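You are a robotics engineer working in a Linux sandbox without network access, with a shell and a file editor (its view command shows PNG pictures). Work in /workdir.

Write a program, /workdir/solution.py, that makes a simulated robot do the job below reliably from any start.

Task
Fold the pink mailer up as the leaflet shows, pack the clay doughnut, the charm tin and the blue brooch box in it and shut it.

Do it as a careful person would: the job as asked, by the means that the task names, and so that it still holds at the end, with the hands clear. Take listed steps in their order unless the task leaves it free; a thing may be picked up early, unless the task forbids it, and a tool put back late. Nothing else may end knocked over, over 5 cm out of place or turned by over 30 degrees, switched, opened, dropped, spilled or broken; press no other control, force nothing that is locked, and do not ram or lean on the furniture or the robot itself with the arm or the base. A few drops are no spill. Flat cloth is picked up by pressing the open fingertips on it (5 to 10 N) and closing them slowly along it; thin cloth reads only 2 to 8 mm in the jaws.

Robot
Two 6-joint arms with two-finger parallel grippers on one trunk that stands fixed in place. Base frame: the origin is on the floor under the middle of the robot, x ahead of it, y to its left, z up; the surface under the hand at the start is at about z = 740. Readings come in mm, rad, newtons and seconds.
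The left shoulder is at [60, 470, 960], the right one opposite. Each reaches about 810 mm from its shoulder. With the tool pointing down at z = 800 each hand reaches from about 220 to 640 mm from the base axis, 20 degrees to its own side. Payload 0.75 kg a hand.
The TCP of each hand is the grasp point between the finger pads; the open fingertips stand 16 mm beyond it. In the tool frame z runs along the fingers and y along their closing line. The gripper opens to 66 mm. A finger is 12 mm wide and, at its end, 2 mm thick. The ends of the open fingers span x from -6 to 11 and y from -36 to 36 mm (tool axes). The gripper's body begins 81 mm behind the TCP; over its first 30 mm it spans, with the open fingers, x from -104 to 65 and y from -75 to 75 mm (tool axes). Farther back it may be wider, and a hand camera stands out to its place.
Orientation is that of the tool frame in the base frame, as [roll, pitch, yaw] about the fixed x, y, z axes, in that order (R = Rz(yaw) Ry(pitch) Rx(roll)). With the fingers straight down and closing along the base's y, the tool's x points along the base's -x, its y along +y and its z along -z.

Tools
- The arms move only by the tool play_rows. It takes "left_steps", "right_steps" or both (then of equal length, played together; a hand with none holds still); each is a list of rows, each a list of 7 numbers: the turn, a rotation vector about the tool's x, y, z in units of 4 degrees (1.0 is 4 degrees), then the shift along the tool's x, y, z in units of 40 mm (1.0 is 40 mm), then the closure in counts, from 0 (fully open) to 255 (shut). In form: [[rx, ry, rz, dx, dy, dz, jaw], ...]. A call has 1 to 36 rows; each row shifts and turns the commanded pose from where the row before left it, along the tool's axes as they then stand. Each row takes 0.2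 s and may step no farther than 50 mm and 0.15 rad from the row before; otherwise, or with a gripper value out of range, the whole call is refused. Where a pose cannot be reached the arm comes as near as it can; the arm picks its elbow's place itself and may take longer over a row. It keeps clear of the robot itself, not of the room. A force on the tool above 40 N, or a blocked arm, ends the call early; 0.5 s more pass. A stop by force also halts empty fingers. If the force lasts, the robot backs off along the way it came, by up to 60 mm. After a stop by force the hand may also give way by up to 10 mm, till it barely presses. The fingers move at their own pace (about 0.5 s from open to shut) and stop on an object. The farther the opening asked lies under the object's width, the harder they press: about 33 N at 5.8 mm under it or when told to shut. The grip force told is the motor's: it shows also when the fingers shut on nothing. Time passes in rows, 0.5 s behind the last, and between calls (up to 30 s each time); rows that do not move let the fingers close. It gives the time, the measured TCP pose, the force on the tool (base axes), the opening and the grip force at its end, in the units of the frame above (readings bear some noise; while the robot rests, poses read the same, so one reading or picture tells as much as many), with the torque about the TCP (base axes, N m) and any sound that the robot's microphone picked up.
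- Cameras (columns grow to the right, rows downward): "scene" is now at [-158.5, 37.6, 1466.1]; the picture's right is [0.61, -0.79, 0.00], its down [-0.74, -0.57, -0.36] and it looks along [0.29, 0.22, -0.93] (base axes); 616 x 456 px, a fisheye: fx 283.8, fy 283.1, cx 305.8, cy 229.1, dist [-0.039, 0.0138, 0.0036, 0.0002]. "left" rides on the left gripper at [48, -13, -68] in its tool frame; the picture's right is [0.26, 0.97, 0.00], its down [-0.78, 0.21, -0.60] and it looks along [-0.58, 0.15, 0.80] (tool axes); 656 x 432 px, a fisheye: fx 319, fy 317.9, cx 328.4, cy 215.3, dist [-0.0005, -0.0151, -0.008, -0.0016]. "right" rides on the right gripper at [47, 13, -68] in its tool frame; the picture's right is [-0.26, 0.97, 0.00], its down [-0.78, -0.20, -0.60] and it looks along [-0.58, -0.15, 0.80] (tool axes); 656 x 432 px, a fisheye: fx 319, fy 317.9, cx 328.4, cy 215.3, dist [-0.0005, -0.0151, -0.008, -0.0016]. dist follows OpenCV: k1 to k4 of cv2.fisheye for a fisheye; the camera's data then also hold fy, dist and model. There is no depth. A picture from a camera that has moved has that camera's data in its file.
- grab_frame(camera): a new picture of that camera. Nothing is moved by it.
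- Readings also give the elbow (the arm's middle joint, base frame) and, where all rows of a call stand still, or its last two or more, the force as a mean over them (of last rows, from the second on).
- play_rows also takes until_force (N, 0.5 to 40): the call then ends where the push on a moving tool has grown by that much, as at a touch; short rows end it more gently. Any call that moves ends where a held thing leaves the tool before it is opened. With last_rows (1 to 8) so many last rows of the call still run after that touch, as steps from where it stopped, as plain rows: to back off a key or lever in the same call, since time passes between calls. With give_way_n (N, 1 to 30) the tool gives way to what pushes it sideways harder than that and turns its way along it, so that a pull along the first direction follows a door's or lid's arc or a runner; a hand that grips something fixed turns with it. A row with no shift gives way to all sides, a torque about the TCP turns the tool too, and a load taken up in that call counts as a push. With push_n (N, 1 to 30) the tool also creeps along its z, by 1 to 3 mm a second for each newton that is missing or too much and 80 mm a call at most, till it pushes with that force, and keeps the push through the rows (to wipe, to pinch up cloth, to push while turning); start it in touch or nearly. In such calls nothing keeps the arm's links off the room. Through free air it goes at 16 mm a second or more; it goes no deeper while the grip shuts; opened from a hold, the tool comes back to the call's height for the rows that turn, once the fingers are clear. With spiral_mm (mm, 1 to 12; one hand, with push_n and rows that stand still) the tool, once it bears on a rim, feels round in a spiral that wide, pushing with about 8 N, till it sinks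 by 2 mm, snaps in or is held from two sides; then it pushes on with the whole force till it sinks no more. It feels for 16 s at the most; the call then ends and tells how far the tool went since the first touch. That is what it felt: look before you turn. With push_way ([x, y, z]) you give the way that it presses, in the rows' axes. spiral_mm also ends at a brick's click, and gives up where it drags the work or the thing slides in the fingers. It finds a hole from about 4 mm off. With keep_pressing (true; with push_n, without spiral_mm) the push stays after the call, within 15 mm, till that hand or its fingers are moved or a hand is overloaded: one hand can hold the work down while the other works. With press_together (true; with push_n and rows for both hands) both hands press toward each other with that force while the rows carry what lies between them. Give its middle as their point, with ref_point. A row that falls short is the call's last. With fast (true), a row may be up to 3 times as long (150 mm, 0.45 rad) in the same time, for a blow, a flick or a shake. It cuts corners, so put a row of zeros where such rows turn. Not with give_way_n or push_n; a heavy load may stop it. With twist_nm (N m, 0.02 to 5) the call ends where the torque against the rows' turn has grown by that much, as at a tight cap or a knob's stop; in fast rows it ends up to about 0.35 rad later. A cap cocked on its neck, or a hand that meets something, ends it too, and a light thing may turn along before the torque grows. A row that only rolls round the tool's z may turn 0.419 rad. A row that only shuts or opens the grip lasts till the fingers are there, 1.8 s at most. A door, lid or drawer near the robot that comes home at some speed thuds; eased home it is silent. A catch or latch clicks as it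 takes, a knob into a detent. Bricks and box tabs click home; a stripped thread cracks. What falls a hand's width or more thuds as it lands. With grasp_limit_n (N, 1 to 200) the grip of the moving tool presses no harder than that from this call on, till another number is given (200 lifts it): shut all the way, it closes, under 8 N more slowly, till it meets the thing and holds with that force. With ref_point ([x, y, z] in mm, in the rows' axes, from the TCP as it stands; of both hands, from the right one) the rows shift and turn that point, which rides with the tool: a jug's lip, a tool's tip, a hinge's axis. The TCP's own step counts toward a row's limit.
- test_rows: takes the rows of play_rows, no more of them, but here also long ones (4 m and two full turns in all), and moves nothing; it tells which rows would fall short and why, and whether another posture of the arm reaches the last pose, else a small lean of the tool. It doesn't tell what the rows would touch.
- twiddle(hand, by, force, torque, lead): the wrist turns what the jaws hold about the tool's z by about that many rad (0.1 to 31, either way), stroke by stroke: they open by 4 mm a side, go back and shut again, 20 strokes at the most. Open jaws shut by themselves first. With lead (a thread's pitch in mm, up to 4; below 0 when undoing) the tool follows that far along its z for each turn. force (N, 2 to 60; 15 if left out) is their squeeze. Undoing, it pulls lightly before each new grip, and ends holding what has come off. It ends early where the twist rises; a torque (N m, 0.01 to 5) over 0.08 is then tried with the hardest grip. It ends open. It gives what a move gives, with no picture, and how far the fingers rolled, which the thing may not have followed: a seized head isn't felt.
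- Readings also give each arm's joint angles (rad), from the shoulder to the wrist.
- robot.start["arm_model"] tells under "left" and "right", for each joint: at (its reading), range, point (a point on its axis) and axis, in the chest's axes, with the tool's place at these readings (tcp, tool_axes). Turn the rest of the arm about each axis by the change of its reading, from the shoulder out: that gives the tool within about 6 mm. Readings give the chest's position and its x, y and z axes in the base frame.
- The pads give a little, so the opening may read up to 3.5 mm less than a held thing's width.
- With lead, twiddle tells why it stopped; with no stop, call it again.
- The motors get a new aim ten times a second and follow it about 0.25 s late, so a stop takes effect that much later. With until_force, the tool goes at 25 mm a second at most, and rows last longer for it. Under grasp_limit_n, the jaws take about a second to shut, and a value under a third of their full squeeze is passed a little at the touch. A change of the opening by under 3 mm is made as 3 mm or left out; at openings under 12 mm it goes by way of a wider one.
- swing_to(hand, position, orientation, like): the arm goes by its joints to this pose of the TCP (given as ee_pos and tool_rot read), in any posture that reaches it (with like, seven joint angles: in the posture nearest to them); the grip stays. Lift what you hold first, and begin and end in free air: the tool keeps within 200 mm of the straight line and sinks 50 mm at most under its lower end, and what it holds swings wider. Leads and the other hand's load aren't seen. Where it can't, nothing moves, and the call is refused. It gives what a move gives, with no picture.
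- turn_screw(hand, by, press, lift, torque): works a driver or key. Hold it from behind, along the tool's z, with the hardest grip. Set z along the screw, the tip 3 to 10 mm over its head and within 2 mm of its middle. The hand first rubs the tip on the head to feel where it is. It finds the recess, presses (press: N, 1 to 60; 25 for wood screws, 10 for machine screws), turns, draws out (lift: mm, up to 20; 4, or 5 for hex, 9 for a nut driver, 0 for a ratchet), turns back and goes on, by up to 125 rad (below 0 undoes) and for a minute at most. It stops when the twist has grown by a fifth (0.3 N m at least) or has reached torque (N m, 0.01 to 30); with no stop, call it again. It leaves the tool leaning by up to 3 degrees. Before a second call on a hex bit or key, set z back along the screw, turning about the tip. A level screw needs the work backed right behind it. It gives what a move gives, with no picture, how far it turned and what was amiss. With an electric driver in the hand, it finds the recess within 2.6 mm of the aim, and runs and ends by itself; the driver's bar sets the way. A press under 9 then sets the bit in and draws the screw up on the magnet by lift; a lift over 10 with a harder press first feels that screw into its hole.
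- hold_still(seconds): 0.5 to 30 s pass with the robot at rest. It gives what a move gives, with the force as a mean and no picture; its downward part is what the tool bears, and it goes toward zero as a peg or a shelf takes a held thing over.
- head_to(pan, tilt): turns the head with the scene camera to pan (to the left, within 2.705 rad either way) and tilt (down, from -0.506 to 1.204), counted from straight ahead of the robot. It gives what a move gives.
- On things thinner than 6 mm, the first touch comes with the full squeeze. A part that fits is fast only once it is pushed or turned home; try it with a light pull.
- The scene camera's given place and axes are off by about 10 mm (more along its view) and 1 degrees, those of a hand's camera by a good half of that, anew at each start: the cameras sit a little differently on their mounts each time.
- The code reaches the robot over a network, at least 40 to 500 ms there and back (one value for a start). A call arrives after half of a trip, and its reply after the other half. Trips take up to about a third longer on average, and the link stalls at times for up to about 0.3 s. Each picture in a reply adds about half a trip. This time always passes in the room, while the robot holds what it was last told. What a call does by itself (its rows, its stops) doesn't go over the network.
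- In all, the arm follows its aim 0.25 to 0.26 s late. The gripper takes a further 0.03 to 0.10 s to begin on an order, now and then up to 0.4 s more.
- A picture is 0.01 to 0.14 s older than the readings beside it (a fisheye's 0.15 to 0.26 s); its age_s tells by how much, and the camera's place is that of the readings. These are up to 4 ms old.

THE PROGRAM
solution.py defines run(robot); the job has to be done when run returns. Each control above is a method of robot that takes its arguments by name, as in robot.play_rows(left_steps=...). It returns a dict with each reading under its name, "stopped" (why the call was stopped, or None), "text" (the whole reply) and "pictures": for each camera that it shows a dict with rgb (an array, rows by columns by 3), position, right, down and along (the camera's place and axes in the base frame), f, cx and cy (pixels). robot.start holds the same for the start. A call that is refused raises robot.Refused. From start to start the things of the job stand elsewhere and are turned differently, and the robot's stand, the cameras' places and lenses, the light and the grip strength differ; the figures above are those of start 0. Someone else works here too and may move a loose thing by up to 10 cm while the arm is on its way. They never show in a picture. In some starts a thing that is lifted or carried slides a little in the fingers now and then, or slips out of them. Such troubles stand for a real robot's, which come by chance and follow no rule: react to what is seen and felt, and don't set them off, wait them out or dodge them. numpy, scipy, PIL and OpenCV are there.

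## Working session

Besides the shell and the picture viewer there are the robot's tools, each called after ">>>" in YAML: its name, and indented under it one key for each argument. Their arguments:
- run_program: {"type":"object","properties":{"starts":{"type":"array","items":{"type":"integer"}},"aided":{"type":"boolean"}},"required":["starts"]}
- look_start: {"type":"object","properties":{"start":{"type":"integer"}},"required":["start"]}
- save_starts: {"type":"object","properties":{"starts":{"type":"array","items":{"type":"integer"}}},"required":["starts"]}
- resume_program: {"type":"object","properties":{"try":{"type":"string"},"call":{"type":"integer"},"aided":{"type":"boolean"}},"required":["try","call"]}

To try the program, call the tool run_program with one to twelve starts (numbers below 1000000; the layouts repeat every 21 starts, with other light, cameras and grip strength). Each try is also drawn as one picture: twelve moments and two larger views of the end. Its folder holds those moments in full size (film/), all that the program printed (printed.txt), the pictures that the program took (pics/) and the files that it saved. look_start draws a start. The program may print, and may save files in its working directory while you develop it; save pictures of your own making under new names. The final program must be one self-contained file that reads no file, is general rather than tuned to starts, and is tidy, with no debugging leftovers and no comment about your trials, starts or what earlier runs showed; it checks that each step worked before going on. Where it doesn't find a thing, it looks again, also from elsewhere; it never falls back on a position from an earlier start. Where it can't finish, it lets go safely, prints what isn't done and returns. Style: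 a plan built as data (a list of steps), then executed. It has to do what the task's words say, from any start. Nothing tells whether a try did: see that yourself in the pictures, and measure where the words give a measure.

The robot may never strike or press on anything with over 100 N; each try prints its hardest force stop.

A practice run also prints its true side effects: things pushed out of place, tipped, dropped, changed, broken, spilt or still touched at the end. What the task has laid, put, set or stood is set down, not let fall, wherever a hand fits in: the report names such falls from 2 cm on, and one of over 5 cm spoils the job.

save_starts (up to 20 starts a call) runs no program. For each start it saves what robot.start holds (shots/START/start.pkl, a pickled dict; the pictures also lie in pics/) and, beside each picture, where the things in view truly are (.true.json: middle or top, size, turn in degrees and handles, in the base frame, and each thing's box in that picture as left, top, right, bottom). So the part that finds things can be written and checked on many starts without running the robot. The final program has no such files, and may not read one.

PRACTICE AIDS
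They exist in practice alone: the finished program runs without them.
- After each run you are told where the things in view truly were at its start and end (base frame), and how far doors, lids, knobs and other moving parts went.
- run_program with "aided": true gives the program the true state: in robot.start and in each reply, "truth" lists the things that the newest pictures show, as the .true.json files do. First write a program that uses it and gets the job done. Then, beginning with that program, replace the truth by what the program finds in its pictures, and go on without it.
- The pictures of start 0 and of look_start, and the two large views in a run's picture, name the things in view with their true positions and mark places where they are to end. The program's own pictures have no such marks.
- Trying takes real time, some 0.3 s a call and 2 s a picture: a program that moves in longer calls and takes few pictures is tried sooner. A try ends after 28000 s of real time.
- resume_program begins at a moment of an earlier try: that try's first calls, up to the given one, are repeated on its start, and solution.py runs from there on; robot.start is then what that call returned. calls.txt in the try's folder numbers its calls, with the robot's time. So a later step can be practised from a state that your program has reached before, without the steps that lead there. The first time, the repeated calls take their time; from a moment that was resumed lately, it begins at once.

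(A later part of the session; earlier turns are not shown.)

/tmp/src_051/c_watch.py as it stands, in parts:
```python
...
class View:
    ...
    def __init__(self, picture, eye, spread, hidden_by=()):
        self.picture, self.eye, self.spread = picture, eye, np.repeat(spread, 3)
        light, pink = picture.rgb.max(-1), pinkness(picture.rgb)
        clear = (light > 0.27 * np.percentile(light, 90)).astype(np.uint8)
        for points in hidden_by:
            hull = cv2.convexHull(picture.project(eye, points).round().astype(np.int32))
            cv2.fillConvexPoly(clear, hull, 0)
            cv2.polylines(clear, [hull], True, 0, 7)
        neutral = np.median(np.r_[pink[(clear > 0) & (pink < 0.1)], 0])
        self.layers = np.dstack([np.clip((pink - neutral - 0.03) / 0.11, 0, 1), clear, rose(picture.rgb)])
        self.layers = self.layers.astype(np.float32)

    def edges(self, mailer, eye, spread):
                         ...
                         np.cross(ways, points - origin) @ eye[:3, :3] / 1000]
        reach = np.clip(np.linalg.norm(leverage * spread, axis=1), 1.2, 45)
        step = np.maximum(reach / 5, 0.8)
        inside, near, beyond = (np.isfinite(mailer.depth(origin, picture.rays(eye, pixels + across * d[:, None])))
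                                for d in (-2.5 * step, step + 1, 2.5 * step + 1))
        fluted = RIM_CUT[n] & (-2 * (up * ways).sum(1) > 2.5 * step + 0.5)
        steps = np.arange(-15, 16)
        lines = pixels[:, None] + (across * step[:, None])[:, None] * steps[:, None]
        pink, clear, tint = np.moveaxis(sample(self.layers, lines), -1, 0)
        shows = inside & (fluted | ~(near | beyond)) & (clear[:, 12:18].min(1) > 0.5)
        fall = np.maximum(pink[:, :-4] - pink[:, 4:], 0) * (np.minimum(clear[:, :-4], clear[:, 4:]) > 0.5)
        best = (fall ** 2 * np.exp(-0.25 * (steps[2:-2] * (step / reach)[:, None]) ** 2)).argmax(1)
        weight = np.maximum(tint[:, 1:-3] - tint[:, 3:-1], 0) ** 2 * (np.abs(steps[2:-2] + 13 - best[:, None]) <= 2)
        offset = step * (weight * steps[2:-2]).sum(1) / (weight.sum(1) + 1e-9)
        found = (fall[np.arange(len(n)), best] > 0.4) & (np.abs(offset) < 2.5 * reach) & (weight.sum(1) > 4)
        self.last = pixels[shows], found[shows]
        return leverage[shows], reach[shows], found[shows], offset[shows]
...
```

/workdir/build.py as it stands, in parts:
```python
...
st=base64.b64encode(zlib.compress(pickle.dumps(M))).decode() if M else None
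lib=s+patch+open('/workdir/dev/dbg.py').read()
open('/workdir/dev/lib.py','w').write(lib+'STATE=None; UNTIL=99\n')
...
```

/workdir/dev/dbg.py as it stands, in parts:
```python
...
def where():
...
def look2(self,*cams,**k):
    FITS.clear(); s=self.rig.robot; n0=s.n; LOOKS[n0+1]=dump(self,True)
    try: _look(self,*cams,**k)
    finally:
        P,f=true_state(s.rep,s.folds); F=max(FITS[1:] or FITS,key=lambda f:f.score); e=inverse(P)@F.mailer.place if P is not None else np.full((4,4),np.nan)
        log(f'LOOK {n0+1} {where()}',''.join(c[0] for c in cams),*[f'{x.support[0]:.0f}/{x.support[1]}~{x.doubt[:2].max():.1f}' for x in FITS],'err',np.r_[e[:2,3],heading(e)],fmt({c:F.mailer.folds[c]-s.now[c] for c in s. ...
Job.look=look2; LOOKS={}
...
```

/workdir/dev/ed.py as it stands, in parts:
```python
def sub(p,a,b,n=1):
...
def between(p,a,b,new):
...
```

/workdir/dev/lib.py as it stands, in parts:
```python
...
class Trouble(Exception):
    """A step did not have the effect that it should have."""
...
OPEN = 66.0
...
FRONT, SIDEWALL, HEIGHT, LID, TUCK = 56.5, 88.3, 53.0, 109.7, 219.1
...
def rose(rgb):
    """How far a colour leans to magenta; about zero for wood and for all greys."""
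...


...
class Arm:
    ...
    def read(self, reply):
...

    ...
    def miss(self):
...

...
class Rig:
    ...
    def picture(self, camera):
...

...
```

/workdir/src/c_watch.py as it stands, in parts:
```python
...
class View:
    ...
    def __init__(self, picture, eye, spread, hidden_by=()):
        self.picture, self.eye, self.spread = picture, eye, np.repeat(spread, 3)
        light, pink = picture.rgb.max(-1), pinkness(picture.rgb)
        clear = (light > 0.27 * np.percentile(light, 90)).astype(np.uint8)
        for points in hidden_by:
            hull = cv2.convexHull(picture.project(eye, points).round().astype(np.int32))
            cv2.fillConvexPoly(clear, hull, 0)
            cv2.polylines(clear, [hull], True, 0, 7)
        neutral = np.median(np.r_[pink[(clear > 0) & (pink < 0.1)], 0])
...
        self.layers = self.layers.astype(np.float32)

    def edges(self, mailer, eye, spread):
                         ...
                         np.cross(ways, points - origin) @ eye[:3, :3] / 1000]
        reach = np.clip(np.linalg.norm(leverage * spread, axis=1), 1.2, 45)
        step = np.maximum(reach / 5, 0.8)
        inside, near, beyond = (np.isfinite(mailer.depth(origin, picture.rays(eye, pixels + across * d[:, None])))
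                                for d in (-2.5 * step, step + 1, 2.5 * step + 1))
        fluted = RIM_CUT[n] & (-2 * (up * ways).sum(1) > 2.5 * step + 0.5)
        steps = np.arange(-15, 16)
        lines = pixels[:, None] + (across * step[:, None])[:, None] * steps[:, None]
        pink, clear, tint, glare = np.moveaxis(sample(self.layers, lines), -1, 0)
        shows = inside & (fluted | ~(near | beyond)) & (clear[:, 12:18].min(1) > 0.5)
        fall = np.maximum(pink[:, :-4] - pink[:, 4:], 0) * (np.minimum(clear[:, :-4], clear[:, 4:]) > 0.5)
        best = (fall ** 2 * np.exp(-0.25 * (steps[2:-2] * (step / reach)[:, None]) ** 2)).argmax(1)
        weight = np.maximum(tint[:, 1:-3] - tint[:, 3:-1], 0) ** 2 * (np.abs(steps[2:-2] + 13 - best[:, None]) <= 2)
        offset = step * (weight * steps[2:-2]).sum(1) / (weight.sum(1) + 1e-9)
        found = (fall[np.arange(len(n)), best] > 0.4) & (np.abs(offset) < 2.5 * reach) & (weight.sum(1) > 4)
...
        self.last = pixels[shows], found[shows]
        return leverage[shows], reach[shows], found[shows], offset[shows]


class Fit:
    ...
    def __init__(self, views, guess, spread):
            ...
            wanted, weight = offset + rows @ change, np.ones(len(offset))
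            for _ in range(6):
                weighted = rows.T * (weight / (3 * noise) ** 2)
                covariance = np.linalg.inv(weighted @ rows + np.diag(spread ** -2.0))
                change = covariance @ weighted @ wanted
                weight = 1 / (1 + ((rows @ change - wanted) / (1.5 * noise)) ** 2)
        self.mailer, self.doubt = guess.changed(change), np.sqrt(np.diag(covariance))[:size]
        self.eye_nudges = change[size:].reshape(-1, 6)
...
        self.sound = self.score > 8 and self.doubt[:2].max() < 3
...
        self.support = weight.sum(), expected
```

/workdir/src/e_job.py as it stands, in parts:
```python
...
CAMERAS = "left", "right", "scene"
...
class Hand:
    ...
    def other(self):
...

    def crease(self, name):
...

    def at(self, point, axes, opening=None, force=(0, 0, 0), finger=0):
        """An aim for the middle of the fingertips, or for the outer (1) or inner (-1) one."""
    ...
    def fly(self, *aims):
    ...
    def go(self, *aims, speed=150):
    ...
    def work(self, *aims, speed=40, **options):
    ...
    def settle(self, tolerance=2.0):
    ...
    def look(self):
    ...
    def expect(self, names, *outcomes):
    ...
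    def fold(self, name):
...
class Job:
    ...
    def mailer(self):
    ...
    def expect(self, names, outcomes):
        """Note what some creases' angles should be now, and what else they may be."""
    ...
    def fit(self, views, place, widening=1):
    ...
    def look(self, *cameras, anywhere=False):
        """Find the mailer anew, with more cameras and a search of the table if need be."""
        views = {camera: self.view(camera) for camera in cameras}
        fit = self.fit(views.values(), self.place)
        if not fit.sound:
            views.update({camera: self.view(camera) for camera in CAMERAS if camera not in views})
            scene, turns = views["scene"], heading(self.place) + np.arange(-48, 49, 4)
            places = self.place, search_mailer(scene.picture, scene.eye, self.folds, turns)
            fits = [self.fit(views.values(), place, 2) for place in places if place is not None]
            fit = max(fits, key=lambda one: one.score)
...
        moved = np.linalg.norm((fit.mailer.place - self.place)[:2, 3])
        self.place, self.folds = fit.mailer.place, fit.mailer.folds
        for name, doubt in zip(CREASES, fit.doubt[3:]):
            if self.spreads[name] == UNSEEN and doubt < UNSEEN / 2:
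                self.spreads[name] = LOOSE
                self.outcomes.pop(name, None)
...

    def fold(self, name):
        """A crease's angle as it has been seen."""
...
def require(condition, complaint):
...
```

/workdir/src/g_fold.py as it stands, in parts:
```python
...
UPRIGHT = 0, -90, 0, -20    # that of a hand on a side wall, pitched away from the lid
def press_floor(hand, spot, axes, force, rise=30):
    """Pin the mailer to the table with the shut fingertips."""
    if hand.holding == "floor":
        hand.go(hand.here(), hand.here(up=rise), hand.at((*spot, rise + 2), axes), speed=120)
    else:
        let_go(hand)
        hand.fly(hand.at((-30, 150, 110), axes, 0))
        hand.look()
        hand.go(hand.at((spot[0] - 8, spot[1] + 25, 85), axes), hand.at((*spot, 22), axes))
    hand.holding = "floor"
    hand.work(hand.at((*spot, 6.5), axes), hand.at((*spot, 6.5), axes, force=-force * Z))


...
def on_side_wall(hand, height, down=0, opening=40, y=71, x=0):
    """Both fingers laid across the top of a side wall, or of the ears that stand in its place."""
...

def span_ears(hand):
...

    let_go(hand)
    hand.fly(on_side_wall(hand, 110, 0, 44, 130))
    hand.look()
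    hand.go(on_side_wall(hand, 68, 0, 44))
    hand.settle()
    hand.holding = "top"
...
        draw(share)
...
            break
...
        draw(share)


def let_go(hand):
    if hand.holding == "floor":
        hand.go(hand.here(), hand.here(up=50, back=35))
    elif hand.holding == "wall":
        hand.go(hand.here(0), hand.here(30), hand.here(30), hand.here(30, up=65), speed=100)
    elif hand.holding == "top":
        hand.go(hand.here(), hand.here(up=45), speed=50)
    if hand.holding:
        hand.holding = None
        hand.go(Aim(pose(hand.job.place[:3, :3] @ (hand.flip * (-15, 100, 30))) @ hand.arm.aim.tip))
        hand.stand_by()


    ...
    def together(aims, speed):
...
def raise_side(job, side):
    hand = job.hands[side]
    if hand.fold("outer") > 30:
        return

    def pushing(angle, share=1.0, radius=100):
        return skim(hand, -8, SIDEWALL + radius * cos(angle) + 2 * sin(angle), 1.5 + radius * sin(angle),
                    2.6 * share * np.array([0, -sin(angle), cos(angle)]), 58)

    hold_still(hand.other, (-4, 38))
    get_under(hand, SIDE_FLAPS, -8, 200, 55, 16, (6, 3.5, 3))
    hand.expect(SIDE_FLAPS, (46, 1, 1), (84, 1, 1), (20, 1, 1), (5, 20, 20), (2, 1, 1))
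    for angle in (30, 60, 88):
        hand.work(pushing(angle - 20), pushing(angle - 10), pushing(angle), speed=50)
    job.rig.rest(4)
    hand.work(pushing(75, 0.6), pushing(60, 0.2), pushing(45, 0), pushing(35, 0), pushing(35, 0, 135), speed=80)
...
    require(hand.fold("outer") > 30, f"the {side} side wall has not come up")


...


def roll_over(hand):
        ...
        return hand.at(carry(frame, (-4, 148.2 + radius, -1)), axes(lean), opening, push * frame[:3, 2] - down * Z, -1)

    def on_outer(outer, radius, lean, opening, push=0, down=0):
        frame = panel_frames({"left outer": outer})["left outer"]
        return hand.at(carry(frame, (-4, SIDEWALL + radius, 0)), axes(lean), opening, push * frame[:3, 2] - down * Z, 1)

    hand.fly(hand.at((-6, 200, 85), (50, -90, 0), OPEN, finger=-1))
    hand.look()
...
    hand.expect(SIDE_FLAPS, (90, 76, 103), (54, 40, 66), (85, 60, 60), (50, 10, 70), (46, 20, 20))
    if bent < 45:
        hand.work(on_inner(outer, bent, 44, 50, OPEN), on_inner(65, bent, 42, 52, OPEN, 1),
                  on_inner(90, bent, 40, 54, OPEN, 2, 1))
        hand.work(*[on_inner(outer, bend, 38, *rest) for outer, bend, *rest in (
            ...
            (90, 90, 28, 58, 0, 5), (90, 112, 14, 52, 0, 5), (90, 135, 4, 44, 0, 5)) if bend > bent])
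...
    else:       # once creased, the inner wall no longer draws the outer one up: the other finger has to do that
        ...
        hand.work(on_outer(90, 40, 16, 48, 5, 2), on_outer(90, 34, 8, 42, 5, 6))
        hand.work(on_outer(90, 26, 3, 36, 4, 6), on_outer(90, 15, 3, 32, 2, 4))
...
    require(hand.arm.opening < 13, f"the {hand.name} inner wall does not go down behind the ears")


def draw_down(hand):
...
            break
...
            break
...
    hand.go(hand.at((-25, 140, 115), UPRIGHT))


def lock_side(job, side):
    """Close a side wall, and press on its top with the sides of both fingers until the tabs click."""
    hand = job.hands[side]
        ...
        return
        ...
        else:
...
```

View /tmp/a.png

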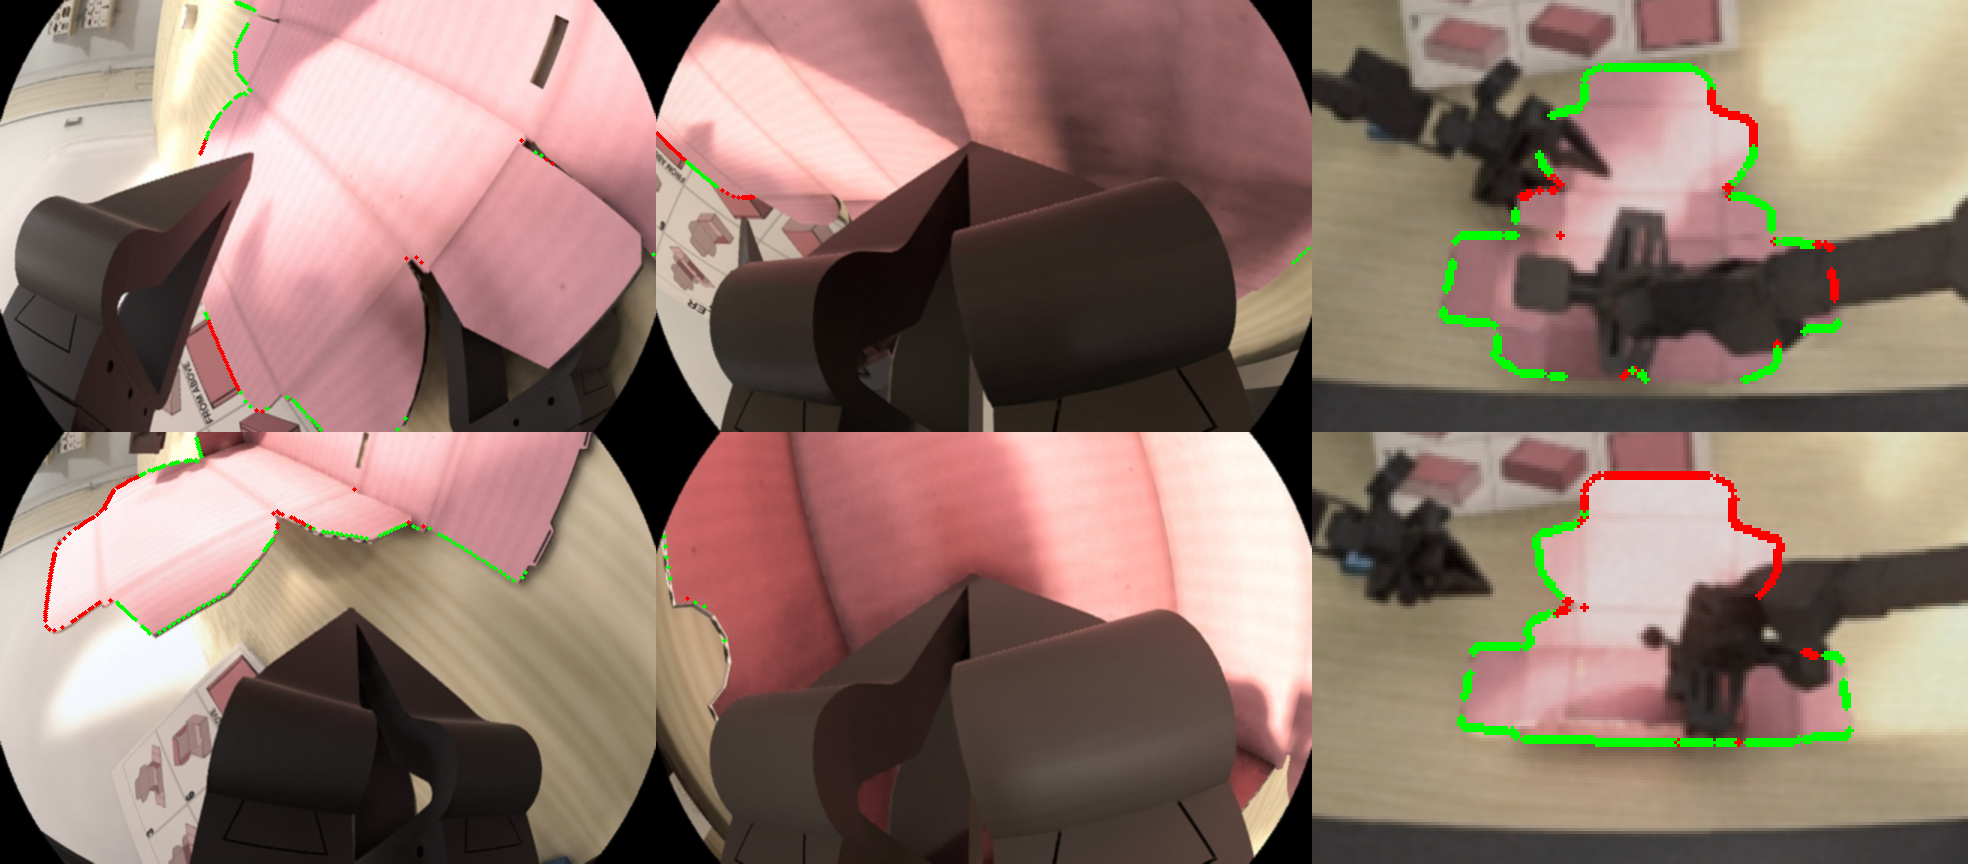

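```bash
cd /workdir
python3 - <<'E'
exec(open('dev/ed.py').read())
sub('c_watch.py','''        self.layers = np.dstack([np.clip((pink - neutral - 0.03) / 0.11, 0, 1), clear, rose(picture.rgb)])
''','''        glare = picture.rgb[..., :2].min(-1) > max(0.85 * light.max(), 200)
        self.layers = np.dstack([np.clip((pink - neutral - 0.03) / 0.11, 0, 1), clear, rose(picture.rgb), glare])
''')
sub('c_watch.py','pink, clear, tint = np','pink, clear, tint, glare = np')
sub('c_watch.py','''        self.last =''','''        shows &= found | (glare[:, 9:13].mean(1) < 0.5)
        self.last =''')
sub('c_watch.py','''        self.score = weight.sum() - 0.62 * expected
        self.sound = self.score > 8 and self.doubt[:2].max() < 3
''','''        self.score = weight.sum() - 0.62 * expected + sum(min(angle + 8, 0) for angle in self.mailer.folds.values())
        self.sound = self.score > 8 and self.doubt[:2].max() < 3
        self.passable = self.sound or weight.sum() > max(0.53 * expected, 200)
''')
sub('e_job.py','''        if not fit.sound:
            raise Trouble("the mailer does not look as it should")
''','''        require(fit.passable, "the mailer does not look as it should")
''')
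sub('e_job.py','''        if moved > 35 and not anywhere:
            raise Trouble("the mailer has been moved")
''','''        require(anywhere or moved < 35, "the mailer has been moved")
''')
sub('g_fold.py','''    hand.look()
    require(hand.fold("outer") > 30''','''    job.look(side, "scene")
    require(hand.fold("outer") > 30''')
between('g_fold.py','def spanning(','def let_go','''def span_ears(hand):
    """Hold the front and the back wall just short of upright by drawing their folded ears together."""
    def draw(share):
        hand.work(*[on_side_wall(hand, 52 - 12 * share, 5 + 9 * share, 44 - 31 * share)] * 2, speed=30)

    let_go(hand)
    hand.fly(on_side_wall(hand, 110, 0, 44, 130))
    hand.look()
    hand.go(on_side_wall(hand, 68, 0, 44))
    hand.settle()
    hand.holding = "top"
    for share in (0, 0.3, 0.55):
        draw(share)
    for _ in range(2):
        hand.expect(["back", "front"], (72 + 14 * share, 74 + 14 * share))
        hand.job.look(*CAMERAS)
        lack = 86.3 - 0.7 * (hand.job.folds["back"] + 0.7 * hand.job.folds["lid"]) - 0.3 * hand.job.folds["front"]
        if lack < 1:
            break
        share = min(share + lack / 20, 1.1)
        draw(share)


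''')
sub('g_fold.py','''def astride_side(hand, height, width=10, opening=0, down=0):
    return hand.at((0, SIDEWALL + 1 - width / 2, height), UPRIGHT, opening, -down * Z)''','''def astride_side(hand, height, width=10, opening=0, down=0, lean=0):
    return hand.at((0, SIDEWALL + 1 - width / 2, height), (lean, *UPRIGHT[1:]), opening, -down * Z)''')
sub('g_fold.py','''    outer, bent = min(hand.fold("outer") - 6, 65), max(hand.fold("top") + hand.fold("inner") - 12, 0)
''','''    outer, bent = min(hand.fold("outer") - 6, 44), 0
    if hand.crease("outer") in hand.job.worked:
        bent = max(hand.fold("top") + hand.fold("inner") - 12, 0)
''')
sub('g_fold.py','''        hand.work(astride_side(hand, 15, 30, 36, 2))''','''        hand.work(astride_side(hand, 15, 30, 36, 2, 3))''')
sub('g_fold.py','''on_outer(90, 15, 0, 32, 2, 4))
    hand.work(astride_side(hand, 15, 22), astride_side(hand, 15, 14), *[astride_side(hand, 15)] * 3)
''','''on_outer(90, 15, 3, 32, 2, 4))
    require(hand.arm.miss[2] < 9, f"the {hand.name} inner wall does not roll over")
    hand.work(*[astride_side(hand, 15, width, lean=3) for width in (22, 14, 10, 10, 10)])
''')
between('g_fold.py','def draw_down(','def lock_side','''def draw_down(hand):
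    """Rock the pinched side wall and slide down it, which draws the inner wall's tabs into their slots."""
    for lean in (-5, -8, -11):
        hand.work(astride_side(hand, 15, down=6, lean=4), *[astride_side(hand, 14, down=10, lean=lean)] * 3)
        if "click" in hand.rig.heard:
            break
        hand.work(*[astride_side(hand, 14, down=10, lean=lean)] * 4, grasp_limit_n=7)
        for height, down in ((11, 16), (9, 20)):
            hand.work(*[astride_side(hand, height, down=down, lean=lean)] * 3)
        if "click" in hand.rig.heard or hand.other.holding == "wall" or lean < -10:
            break
        hand.work(*[astride_side(hand, 12, 10, opening, lean=lean) for opening in (0, 14, 14)],
                  *[astride_side(hand, 18, 10, opening, lean=5) for opening in (14, 14, 0, 0, 0)], grasp_limit_n=200)
    hand.work(*[astride_side(hand, 12, 10, opening, lean=-4) for opening in (0, 14, 14, 24, 24)], grasp_limit_n=200)
    if "click" in hand.rig.heard:
        hand.work(astride_side(hand, 75, 10, 24), speed=80)
    else:       # a wall that springs open would wedge itself between narrow jaws
        hand.work(*[astride_side(hand, *stage) for stage in ((15, 30, 40), (15, 30, 40), (40, 40, 60), (90, 20, OPEN))])
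    hand.go(hand.at((-25, 140, 115), UPRIGHT))


''')
s=open('dev/dbg.py').read()
s=s.replace("for c in s.now},5))","for c in s.now},5),*([f'{c}:{F.mailer.folds[c]:.1f}/{s.folds.get(c)}' for c in ('front','back','lid')] if 'span' in where() else []))")
open('dev/dbg.py','w').write(s)
E
python3 build.py; python3 dev/edges.py 055_start43:137 055_start43:375 | grep -v start; python3 dev/dry.py 374 -6 -2 12 17 | cut -c1-120; ./l.sh 055_start40 534 590 none | grep "FIND.*charm\|shove:1[01]" | cut -c1-125;  ./l.sh 055_start49 480 540 none | grep "FIND.*charm\|shove:1[01]" | cut -c1-125
```

```text
15 (np.float64(340.33851097058886), 525)
68 (np.float64(415.85069091791854), 561)
17 draw_down:3 hands=8
17 draw_down:6 hands=8
17 draw_down:8 hands=9
17 draw_down:8 hands=8
17 draw_down:17 hands=4
low y -312.0 306.0 x 218.0 557.0 far 569.0
FIND 548 look_inside:6 charm t c2.0 true [348.0,57.0,753.0] -70.0 0 [-1.3 -2. ] 70 0.86; 
FIND 550 look_inside:6 charm t c2.0 true [348.0,57.0,753.0] -70.0 0 [-1.3 0. ] 70 0.85; 
556 shove:10 L-22,-29,83 m-1,1,-1 F[3 -6 -4] w0.0 M[374,46,741]a3 
FIND 561 look_inside:6 charm t c2.0 true [351.0,14.0,753.0] -70.0 0 [-0.3 -1. ] 70 0.89; 
FIND 494 look_inside:6 charm t c2.0 true [361.0,-1.0,753.0] 2.0 0 [1.5 -7.6] -2 0.90; 
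FIND 496 look_inside:6 charm t c2.0 true [361.0,-1.0,753.0] 2.0 0 [1.5 -7.6] -2 0.90; 
504 shove:10 R-21,-31,84 m0,-1,0 F[3 7 -3] w0.0 M[377,54,742]a4 
FIND 509 look_inside:6 charm t c2.0 true [364.0,22.0,753.0] 2.0 0 [0.5 -6.6] -2 0.92; 
```

```bash
cd /workdir && ls && wc -l src/*.py && cat build.py && cat r.sh l.sh
```

```text
build.py
dev
l.sh
mont.py
old
pics
r.sh
runs
shots
solution.py
src
start0
tl.py
  153 src/a_geom.py
   86 src/b_model.py
  120 src/c_vision.py
  141 src/c_watch.py
  113 src/c_xsearch.py
  285 src/d_rig.py
  211 src/e_job.py
  386 src/f_prepare.py
  567 src/g_fold.py
   58 src/h_plan.py
 2120 total
"""build.py final | build.py [until] [rundir:step ...] [patch.py]: dev solution = src/*.py + harness (optionally resuming at steps)."""
import sys,glob,pickle,base64,zlib
s=''.join(open(f).read() for f in sorted(glob.glob('/workdir/src/*.py'))); M=[]; until=99; patch=''
if sys.argv[1:]==['final']:
    s=''.join(l for l in s.splitlines(True) if not l.strip().startswith(('self.support =','self.last =','self.scores =')))
    open('/workdir/solution.py','w').write(s); sys.exit()
for a in sys.argv[1:]:
    if '@' in a:
        d,i,n=a.replace('@',':').split(':'); n=int(n); rep=[r[3] for r in pickle.load(open(f'/workdir/runs/{d}/rec.pkl','rb')) if r[0]<n and 'left_ee_pos' in r[3]][-1]
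        M.append((n-1,pickle.load(open(f'/workdir/runs/{d}/looks.pkl','rb'))[n],(*rep['left_ee_pos'],*rep['right_ee_pos']),{'relook':0},int(i))); print(d,'resume at call',n-1)
    elif ':' in a: d,i=a.split(':'); M.append(pickle.load(open(f'/workdir/runs/{d}/marks.pkl','rb'))[int(i)]); print(d,'resume at call',M[-1][0])
    elif a.endswith('.py'): patch+=open(a).read()
    else: until=int(a)
st=base64.b64encode(zlib.compress(pickle.dumps(M))).decode() if M else None
lib=s+patch+open('/workdir/dev/dbg.py').read()
open('/workdir/dev/lib.py','w').write(lib+'STATE=None; UNTIL=99\n')
open('/workdir/solution.py','w').write(lib+f'STATE={st!r}; UNTIL={until}\n')
compile(open('/workdir/solution.py').read(),'s','exec')
#!/bin/bash
# r.sh [n]: troubles and ends of the latest run(s)
n=${1:-$(ls /workdir/runs | tail -1 | cut -c1-3)}
for d in /workdir/runs/${n}*; do echo "# $(basename $d)"; awk '/^== /{s=$2} /^(TROUBLE|STOP|ERROR|END|[A-Za-z]*Error)/{print "s" s, $0}' $d/log.txt | sed -E 's/ +/ /g; s/\[ /[/g; s/, /,/g; s/TROUBLE //; s/ [LR](fe|be|o)=(89|90)//g; s/ [LR]t=8[0-4] [LR]i=9[5-9]//g' | cut -c1-${W:-210}; done
#!/bin/bash
# l.sh rundir from to [folds regex]: log lines of those calls
python3 - "$@" <<'P'
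import sys,re
n=0; keep=sys.argv[4] if len(sys.argv)>4 else '.*'
for l in open(f'/workdir/runs/{sys.argv[1]}/log.txt'):
    m=re.match(r'(?:[A-Z]+ )?(\d+) ',l)
    if m: n=int(m[1])
    if int(sys.argv[2])<=n<=int(sys.argv[3]):
        l=re.sub(r' (\w+)=-?\d+',lambda m:m[0] if re.fullmatch(keep,m[1]) else '',l); l=re.sub(r'([LR])\[([^]]*)\]',lambda m:m[1]+','.join(f'{float(x):.0f}' for x in m[2].split()),l)
        l=re.sub(r' m\[([^]]*)\]',lambda m:' m'+','.join(f'{round(float(x))}' for x in m[1].split()),l); l=re.sub(r' t\d+ ',' ',l,count=1)
        print(re.sub(r'\s+',' ',l).replace('[ ','[').replace(', ',',')[:200])
P
```

```bash
cd /workdir && cat src/f_prepare.py
```

```text
# ---------------------------------------------------------------- steps: getting ready

SURVEY_POSES = (((20, 70, 190), (0, 0, -60)), ((0, 80, 110), (25, -100, -150)),
                ((60, 60, 110), (25, -130, -20)), ((30, 90, 90), (30, -10, -90)))
NEAR_LEFT = on_table(335, 45, 0)        # where the left arm is strong enough to raise the back wall and the lid
WORKPLACE = on_table(374, -6, -2)       # where both hands reach all round the mailer


def find_blank(job):
    job.park()
    for pan, tilt in ((0, 0.85), (0.5, 1.0), (-0.5, 1.0)):
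        job.rig.turn_head(pan, tilt)
        picture = job.rig.picture("scene")
        place = search_mailer(picture, picture.told, {}, range(-180, 180, 3))
        if pan:
            job.rig.turn_head(0, 0.85)
        if place is not None:
            return place
    raise Trouble("the flat mailer is not in sight")


def calibrate(job):
    """Learn from the flat blank, whose shape is known, where the fingers and the cameras really are."""
    job.place = find_blank(job)
    survey = Survey(job.rig.arms, job.place)
    for name, hand in job.hands.items():
        x, y = np.clip(job.place[0, 3], 300, 400), np.clip(job.place[1, 3] * SIDE[name], -130, 330)
        seen = 0
        for offset, axes in SURVEY_POSES:
            hand.fly(hand.over_table(np.add((x, y, 0), offset), axes))
            job.rig.rest()
            seen += survey.add(name, job.rig.picture(name))
            survey.solve()
        hand.park()
        require(seen >= 3, f"the {name} camera does not find the flat mailer")
    survey.add_fingers()
    require(survey.solve() < 1, "the sightings of the flat mailer do not agree")
    job.place = survey.places[-1]
    aim_scene_camera(job)
    job.survey = survey


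def aim_scene_camera(job):
    fit = Fit([job.view("scene")], job.mailer, np.full(3 + len(CREASES), 0.3))
    require(fit.sound, "the head camera does not find the flat mailer")
    job.scene_nudge, job.scene_spread = job.scene_nudge + fit.eye_nudges[0], (2, 2.5)


def slide_path(start, goal):
    """Places of the blank on its way, on which it goes sideways sooner than forward."""
    shift, turning = (goal - start)[:2, 3], heading(inverse(start) @ goal)
    return [on_table(*(start[:2, 3] + shift * (t ** 2 if shift[0] > 0 else t, t)), heading(start) + t * turning)
            for t in np.linspace(0, 1, 9)]


def swept(start, goal):
    return np.concatenate([carry(place, RIM_POINT[::4])[:, :2] for place in slide_path(start, goal)])


def distance(points, place):
    return np.linalg.norm(np.reshape(points, (-1, 2)) - place[:2], axis=1).min(initial=np.inf)


def easiest(name, points):
    """The most upright attitude in which a hand has leeway at all these points of the room."""
    def rating(axes):
        room = min(leeway(name, pose(point, attitude(name, *axes))) for point in points)
        return min(room, 25) - 0.3 * axes[0] - 0.01 * abs(axes[2] + 60)

    leans = [(0, 0)] + [(lean, toward) for lean in (8, 16, 24, 32, 40) for toward in (-130, -95, -60, -25)]
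    return max(((lean, toward, roll) for lean, toward in leans for roll in range(-210, 91, 15)), key=rating)


def drag(job, goal, press):
    """Drag the mailer under the tips of both hands, which press on its flat side flaps."""
    rig, path = job.rig, slide_path(job.place, goal)
    spots = {"left": (15, 120, 0), "right": (15, -150, 0)}
    axes = {name: easiest(name, [carry(place, spot) for place in path[::4]]) for name, spot in spots.items()}

    def over(name, place, height, force=(0, 0, 0)):
        outward = 0.8 * max(height - 18, 0) * SIDE[name]
        point = carry(place, spots[name]) + (0, outward, height + 3 * sin(axes[name][0]))
        return Aim(pose(point, attitude(name, *axes[name])), 0, force)

    def pull(name, a, b):
        return press * (0.38 * unit(carry(b, spots[name]) - carry(a, spots[name])) - Z)

    rig.move({name: over(name, path[0], 130) for name in SIDE}, 200, curved=True)
    rig.move({name: over(name, path[0], 18) for name in SIDE})
    job.look(*CAMERAS)
    rig.move({name: [over(name, path[0], 4), over(name, path[0], 4, -press * Z)] for name in SIDE}, 30, False)
    rig.move({name: [over(name, b, 4, pull(name, a, b)) for a, b in zip(path, path[1:])] for name in SIDE}, 50, False)
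    rig.move({name: [over(name, goal, 4), over(name, goal, 60)] for name in SIDE}, 50)
    job.place = goal


def slide(job, goal, tolerance=8):
    """Bring the mailer to within that many mm of a place, while its side flaps still lie flat."""
    for press in (8, 10, 12, 14, 16):
        off = inverse(goal) @ job.place
        if max(np.linalg.norm(off[:2, 3]), 4 * abs(heading(off))) < tolerance:
            return
        for hand in job.hands.values():
            let_go(hand)
            hand.bend_wrist(1)
        drag(job, goal, press)
        job.rig.move({name: hand.at((-20, 225, 150), (10, -90, -90), OPEN) for name, hand in job.hands.items()},
                     200, curved=True)
        job.look(*CAMERAS, anywhere=True)
    raise Trouble("the mailer does not slide to where the hands reach it")


def resurvey(job, aims):
    """Sight the flat blank from these aims, which also refines the calibration."""
    job.rig.move(aims, 200, curved=True)
    job.rig.rest()
    seen = [job.survey.add(name, job.rig.picture(name)) for name in aims]
    if job.survey.solve() > 1 or not all(seen):
        job.survey.forget_last_place()
        raise Trouble("the flat mailer is not where it was")
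    job.place = job.survey.places[-1]


def refine_calibration(job):
    left = job.hands["left"]
    slide(job, NEAR_LEFT, 20)
    job.survey.places.append(job.place)
    for point, axes in (((0, 150, 150), (10, -90, -90)), ((-22, 150, 70), (45, -95, 0))):
        resurvey(job, {name: hand.at(point, axes, OPEN) for name, hand in job.hands.items()})
    left.bend_wrist(-1)
    resurvey(job, {"left": left.at((30, 130, 80), (45, -100, -80))})
    for hand in job.hands.values():
        hand.stand_by()
    aim_scene_camera(job)


# ---------------------------------------------------------------- steps: the three things

GRIP_HEIGHT = 7.0
WITHIN_REACH = (200, -600), (720, 600)
SIDINGS = (420, 400), (325, 400), (500, 450), (410, 500), (315, 500), (565, 395), (555, 490), (480, 535)
WORK_ZONE = 335         # the hands come close to the table within this far of the robot's middle line


def around(place, reach):
    return place[:2, 3] - reach, place[:2, 3] + reach


def leaning(degrees, lean):
    """Tool axes that point toward that bearing, with the camera ahead and the jaws level."""
    return turn(Z * np.radians(degrees)) @ attitude("left", lean, 0, 180)


def locate(job, thing):
    """Find a thing on the table with the head camera, or else with the hands' cameras."""
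    def search(camera):
        view = job.view(camera)
        return thing.search(view.picture, view.eye, WITHIN_REACH, 4.0)

    job.park()
    found = search("scene")
    for name, y in (("right", 300), ("left", 380), ("right", 60), ("left", 140)):
        if not found:
            job.hands[name].fly(job.hands[name].over_table((400, y, 270), (0, 0, -10)))
            found = search(name)
            job.park()
    require(found, f"the {thing.name} is not in sight")
    job.things[thing.name] = found[0]


def look_closely(hand, thing):
    """Find a thing again under the hand, and tell how far it lies from where it was thought to be."""
    job, view = hand.job, hand.job.view(hand.name)
    before = job.things.pop(thing.name)
    found = thing.search(view.picture, view.eye, around(before, 150), 3.0)
    found = found and thing.search(view.picture, view.eye, around(found[0], 90), 1.5)
    require(found, f"the {thing.name} is not where it was")
    job.things[thing.name] = found[0]
    change = inverse(before) @ found[0]
    return np.linalg.norm(change[:2, 3]) + 30 * abs(sin(heading(change)))


def ease(job, thing, name, tip):
    """How well a hand at a thing keeps clear of its limits, the other things, the leaflet and the wall."""
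    others = [other[:2, 3] for other_name, other in job.things.items() if other_name != thing.name]
    points = carry(tip, OPEN_HAND - TIP)
    room = min(distance(others, point) for point in points[points[:, 2] < TABLE + 30]) - 32
    beyond = max((points[:, 0] - 0.3 * (points[:, 2] - TABLE)).max() - 570, points[:, 1].max() - 580, 0)
    return min(leeway(name, tip), 20) + 2 * min(room, 5) - 0.3 * beyond - 0.5 * abs(joints(name, tip)[5])


def choose_grip(job, thing, leans):
    """The hand, the pose of its fingertips, the lean and the width with which a thing is best taken."""
    place = job.things[thing.name]

    def rating(grip):
        name, tip, lean, width = grip
        return ease(job, thing, name, tip) - 0.2 * abs(lean - 5) - 0.6 * width + 0.03 * SIDE[name] * (place[1, 3] - 80)

    def possible(name, tip):
        if len(upright) and (SIDE[name] * (place - job.place)[1, 3] < -40
                             or cdist(carry(tip, OPEN_HAND - TIP), upright).min() < 9):
            return False
        return leeway(name, tip) > 8

    card = np.concatenate([carry(frame, rim[0][::2]) for frame, rim in zip(job.mailer.frames, RIMS.values())])
    upright = card[card[:, 2] > TABLE + 35]
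    grips = [(name, pose(carry(place, GRIP_HEIGHT * Z), leaning(heading(place) + degrees, lean)), lean, width)
             for name in SIDE for degrees, width in thing.grips() for lean in leans]
    return max((grip for grip in grips if possible(*grip[:2])), key=rating, default=None)


def pick_up(job, thing, leans):
    """Take a thing and lift it; gives the hand and its lean."""
    for _ in range(4):
        grip = choose_grip(job, thing, leans)
        require(grip, f"the {thing.name} is out of reach")
        name, tip, lean, _ = grip
        hand, thought = job.hands[name], job.things[thing.name]
        hand.other.park()
        hand.fly(Aim(pose(30 * Z) @ tip @ pose(-70 * Z), OPEN))
        if look_closely(hand, thing) < 20:
            break
    for back in (38, 0):
        place = job.things[thing.name]
        turning = (heading(inverse(thought) @ place) + 90) % 180 - 90
        aimed = pose(carry(place, GRIP_HEIGHT * Z), turn(Z * np.radians(turning)) @ tip[:3, :3])
        hand.go(Aim(aimed @ pose(-back * Z)), speed=80)
        require(not back or look_closely(hand, thing) < 7, f"the {thing.name} has been moved")
    take(hand, thing)
    del job.things[thing.name]
    carry_through(hand, thing, hand.here(up=14, back=20))
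    return hand, lean


def take(hand, thing):
    require(hand.arm.miss[2] < 6, f"the fingers do not get down beside the {thing.name}")
    hand.settle()
    hand.shut_gently()
    require(thing.width - 6 < hand.arm.opening < thing.length + 6, f"the {thing.name} is not between the fingers")
    hand.taken_at = hand.arm.aim.tip


def carry_through(hand, thing, *aims, curved=False):
    hand.rig.move({hand.name: list(aims)}, 120, curved=curved)
    require(hand.arm.opening > thing.width - 9, f"the {thing.name} has slipped out of the fingers")


def set_down(hand, thing, tip):
    carry_through(hand, thing, Aim(pose(10 * Z) @ tip))
    hand.settle()
    hand.work(Aim(tip), Aim(tip, force=-2 * Z), speed=30)
    require(hand.arm.opening > thing.width - 9, f"the {thing.name} has slipped out of the fingers")
    hand.taken_at = None
    hand.work(*[Aim(tip, hand.arm.opening + 9)] * 3, grasp_limit_n=200)


def set_aside(job, thing, keep_off):
    """Move a thing to a free spot beside the workplace, clear of these points."""
    hand, lean = pick_up(job, thing, range(-40, 41, 10))
    others = [place[:2, 3] for place in job.things.values()]
    spots = [hand.flip * (x, y, TABLE + GRIP_HEIGHT) for x, y in SIDINGS]
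    spot = max(spots, key=lambda spot: min(distance(others, spot) - 35, distance(keep_off, spot), 60))
    tip = max((pose(spot, leaning(degrees, lean)) for degrees in range(0, 360, 10)),
              key=lambda tip: ease(job, thing, hand.name, tip) - abs(joints(hand.name, tip)[5] - hand.arm.motors[5]))
    carry_through(hand, thing, Aim(pose(32 * Z) @ tip))
    set_down(hand, thing, tip)
    job.things[thing.name] = on_table(*spot[:2], 0)
    hand.go(hand.here(back=30), hand.here(OPEN, back=70, up=30), speed=100)
    look_closely(hand, thing)
    hand.park()


def clear_workplace(job):
    path = swept(job.place, NEAR_LEFT)
    for _ in range(2 * len(THINGS)):
        for thing in THINGS:
            locate(job, thing)
        in_the_way = [thing for thing in THINGS for spot in [job.things[thing.name][:2, 3]]
                      if abs(spot[1]) < WORK_ZONE or distance(path, spot) < 45]
        if not in_the_way:
            return
        set_aside(job, min(in_the_way, key=lambda thing: job.things[thing.name][:2, 3].sum()), path)
    raise Trouble("the workplace does not get clear")


# ---------------------------------------------------------------- steps: packing

SPOTS = {DOUGHNUT: (28, 0), TIN: (-18, -30), BROOCH_BOX: (-19, 31)}     # on the floor, clear of the lid's flaps


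def lean_at(spot):
    return np.interp(spot[0], (-15, 25), (5, 28))


def over_mailer(job, spot, height, lean=None, opening=None, down=0):
    """An aim for a hand that comes leaning from the front, under the lid's flaps."""
    off_wall = turn(X * (spot[1] - np.clip(spot[1], -33, 33)) / 110 * (abs(spot[1]) < SIDEWALL))
    return Aim(job.place @ pose((*spot, height), off_wall @ leaning(0, lean or lean_at(spot))), opening, -down * Z)


def beside_mailer(hand, height=100):
    return over_mailer(hand.job, (-45, SIDE[hand.name] * 190), height, 28)


def way_in(job, spot, opening=None):
    return [over_mailer(job, (-21, spot[1]), 84, 28, opening), over_mailer(job, (min(spot[0], 5), spot[1]), 54, 26),
            over_mailer(job, spot, 36)]


def look_inside(hand, things):
    """Where those of the things lie that are seen in the mailer."""
    job, seen = hand.job, {}
    hand.go(over_mailer(job, (-62, 0), 92, 33))
    view = job.view(hand.name)
    for thing in things:
        for place in thing.search(view.picture, view.eye, around(job.place, 150), 2.0, 0.36):
            spot = (inverse(job.place) @ place)[:2, 3]
            if (np.abs(spot) < (FRONT - 8, SIDEWALL - 16)).all():
                seen.setdefault(thing, spot)
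    return seen


def put_in(hand, thing):
    job, spot = hand.job, SPOTS[thing]
    set_down(hand, thing, over_mailer(job, spot, CARD + GRIP_HEIGHT).tip)
    job.packed.add(thing.name)
    hand.go(*way_in(job, spot)[::-1], speed=80)


def bring(job, thing):
    """Carry a thing from the table to its spot in the mailer; gives the hand that did it."""
    leans = [lean_at(SPOTS[thing])]
    if choose_grip(job, thing, leans) is None:
        set_aside(job, thing, carry(job.place, RIMS["floor"][0] * 1.5)[:, :2])
    hand, _ = pick_up(job, thing, leans)
    if hand.outer_finger()[1] < 220:
        carry_through(hand, thing, hand.here(up=25, back=25))
    carry_through(hand, thing, beside_mailer(hand, 80), curved=True)
    job.look(hand.name, "scene")
    carry_through(hand, thing, over_mailer(job, (-30, SIDE[hand.name] * 150), 84, 28), *way_in(job, SPOTS[thing]))
    put_in(hand, thing)
    return hand


def shove(hand, start, goal):
    """Draw a thing over the mailer's floor by its top, while the other hand bears on a side wall."""
    job, holder = hand.job, hand.other
    holder.fly(on_side_wall(holder, 130, y=170))
    holder.go(on_side_wall(holder, 64, 0, 14, 80, -26))
    holder.holding = "top"
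    holder.work(*[on_side_wall(holder, 53, 9, 14, 80, -26)] * 2)
    hand.go(*way_in(job, start, 0), speed=80)
    hand.work(*[over_mailer(job, spot, 22, down=down) for spot, down in ((start, 0), (start, 4), (goal, 4), (goal, 0))],
              speed=25)
    hand.go(*way_in(job, goal)[::-1], speed=80)
    let_go(holder)


def pack(job, thing):
    """Set a thing on its spot. One that has fallen into the mailer is drawn there, taken up and set down again."""
    hand, so_far = job.hands["left"], THINGS[:THINGS.index(thing) + 1]
    if thing.name not in job.things:
        hand.fly(beside_mailer(hand))
        if thing not in look_inside(hand, [thing]):
            hand.go(beside_mailer(hand))
            locate(job, thing)
    if thing.name in job.things:
        hand = bring(job, thing)
    for tries_left in range(4, -1, -1):
        seen = look_inside(hand, so_far)
        stray = next((one for one in reversed(seen) if distance(SPOTS[one], seen[one]) > 9), None)
        if not (stray and tries_left):
            break
        if SIDE[hand.name] * seen[stray][1] < -25:
            hand.go(beside_mailer(hand))
            hand = hand.other
            hand.fly(beside_mailer(hand))
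        shove(hand, seen[stray], SPOTS[stray])
    if thing.name not in job.packed and thing in seen and not stray:
        hand.go(*way_in(job, seen[thing], thing.length + 9), over_mailer(job, seen[thing], CARD + GRIP_HEIGHT), speed=60)
        take(hand, thing)
        put_in(hand, thing)
    hand.go(beside_mailer(hand))
    require(thing.name in job.packed or thing in seen, f"the {thing.name} is not in the mailer")
```

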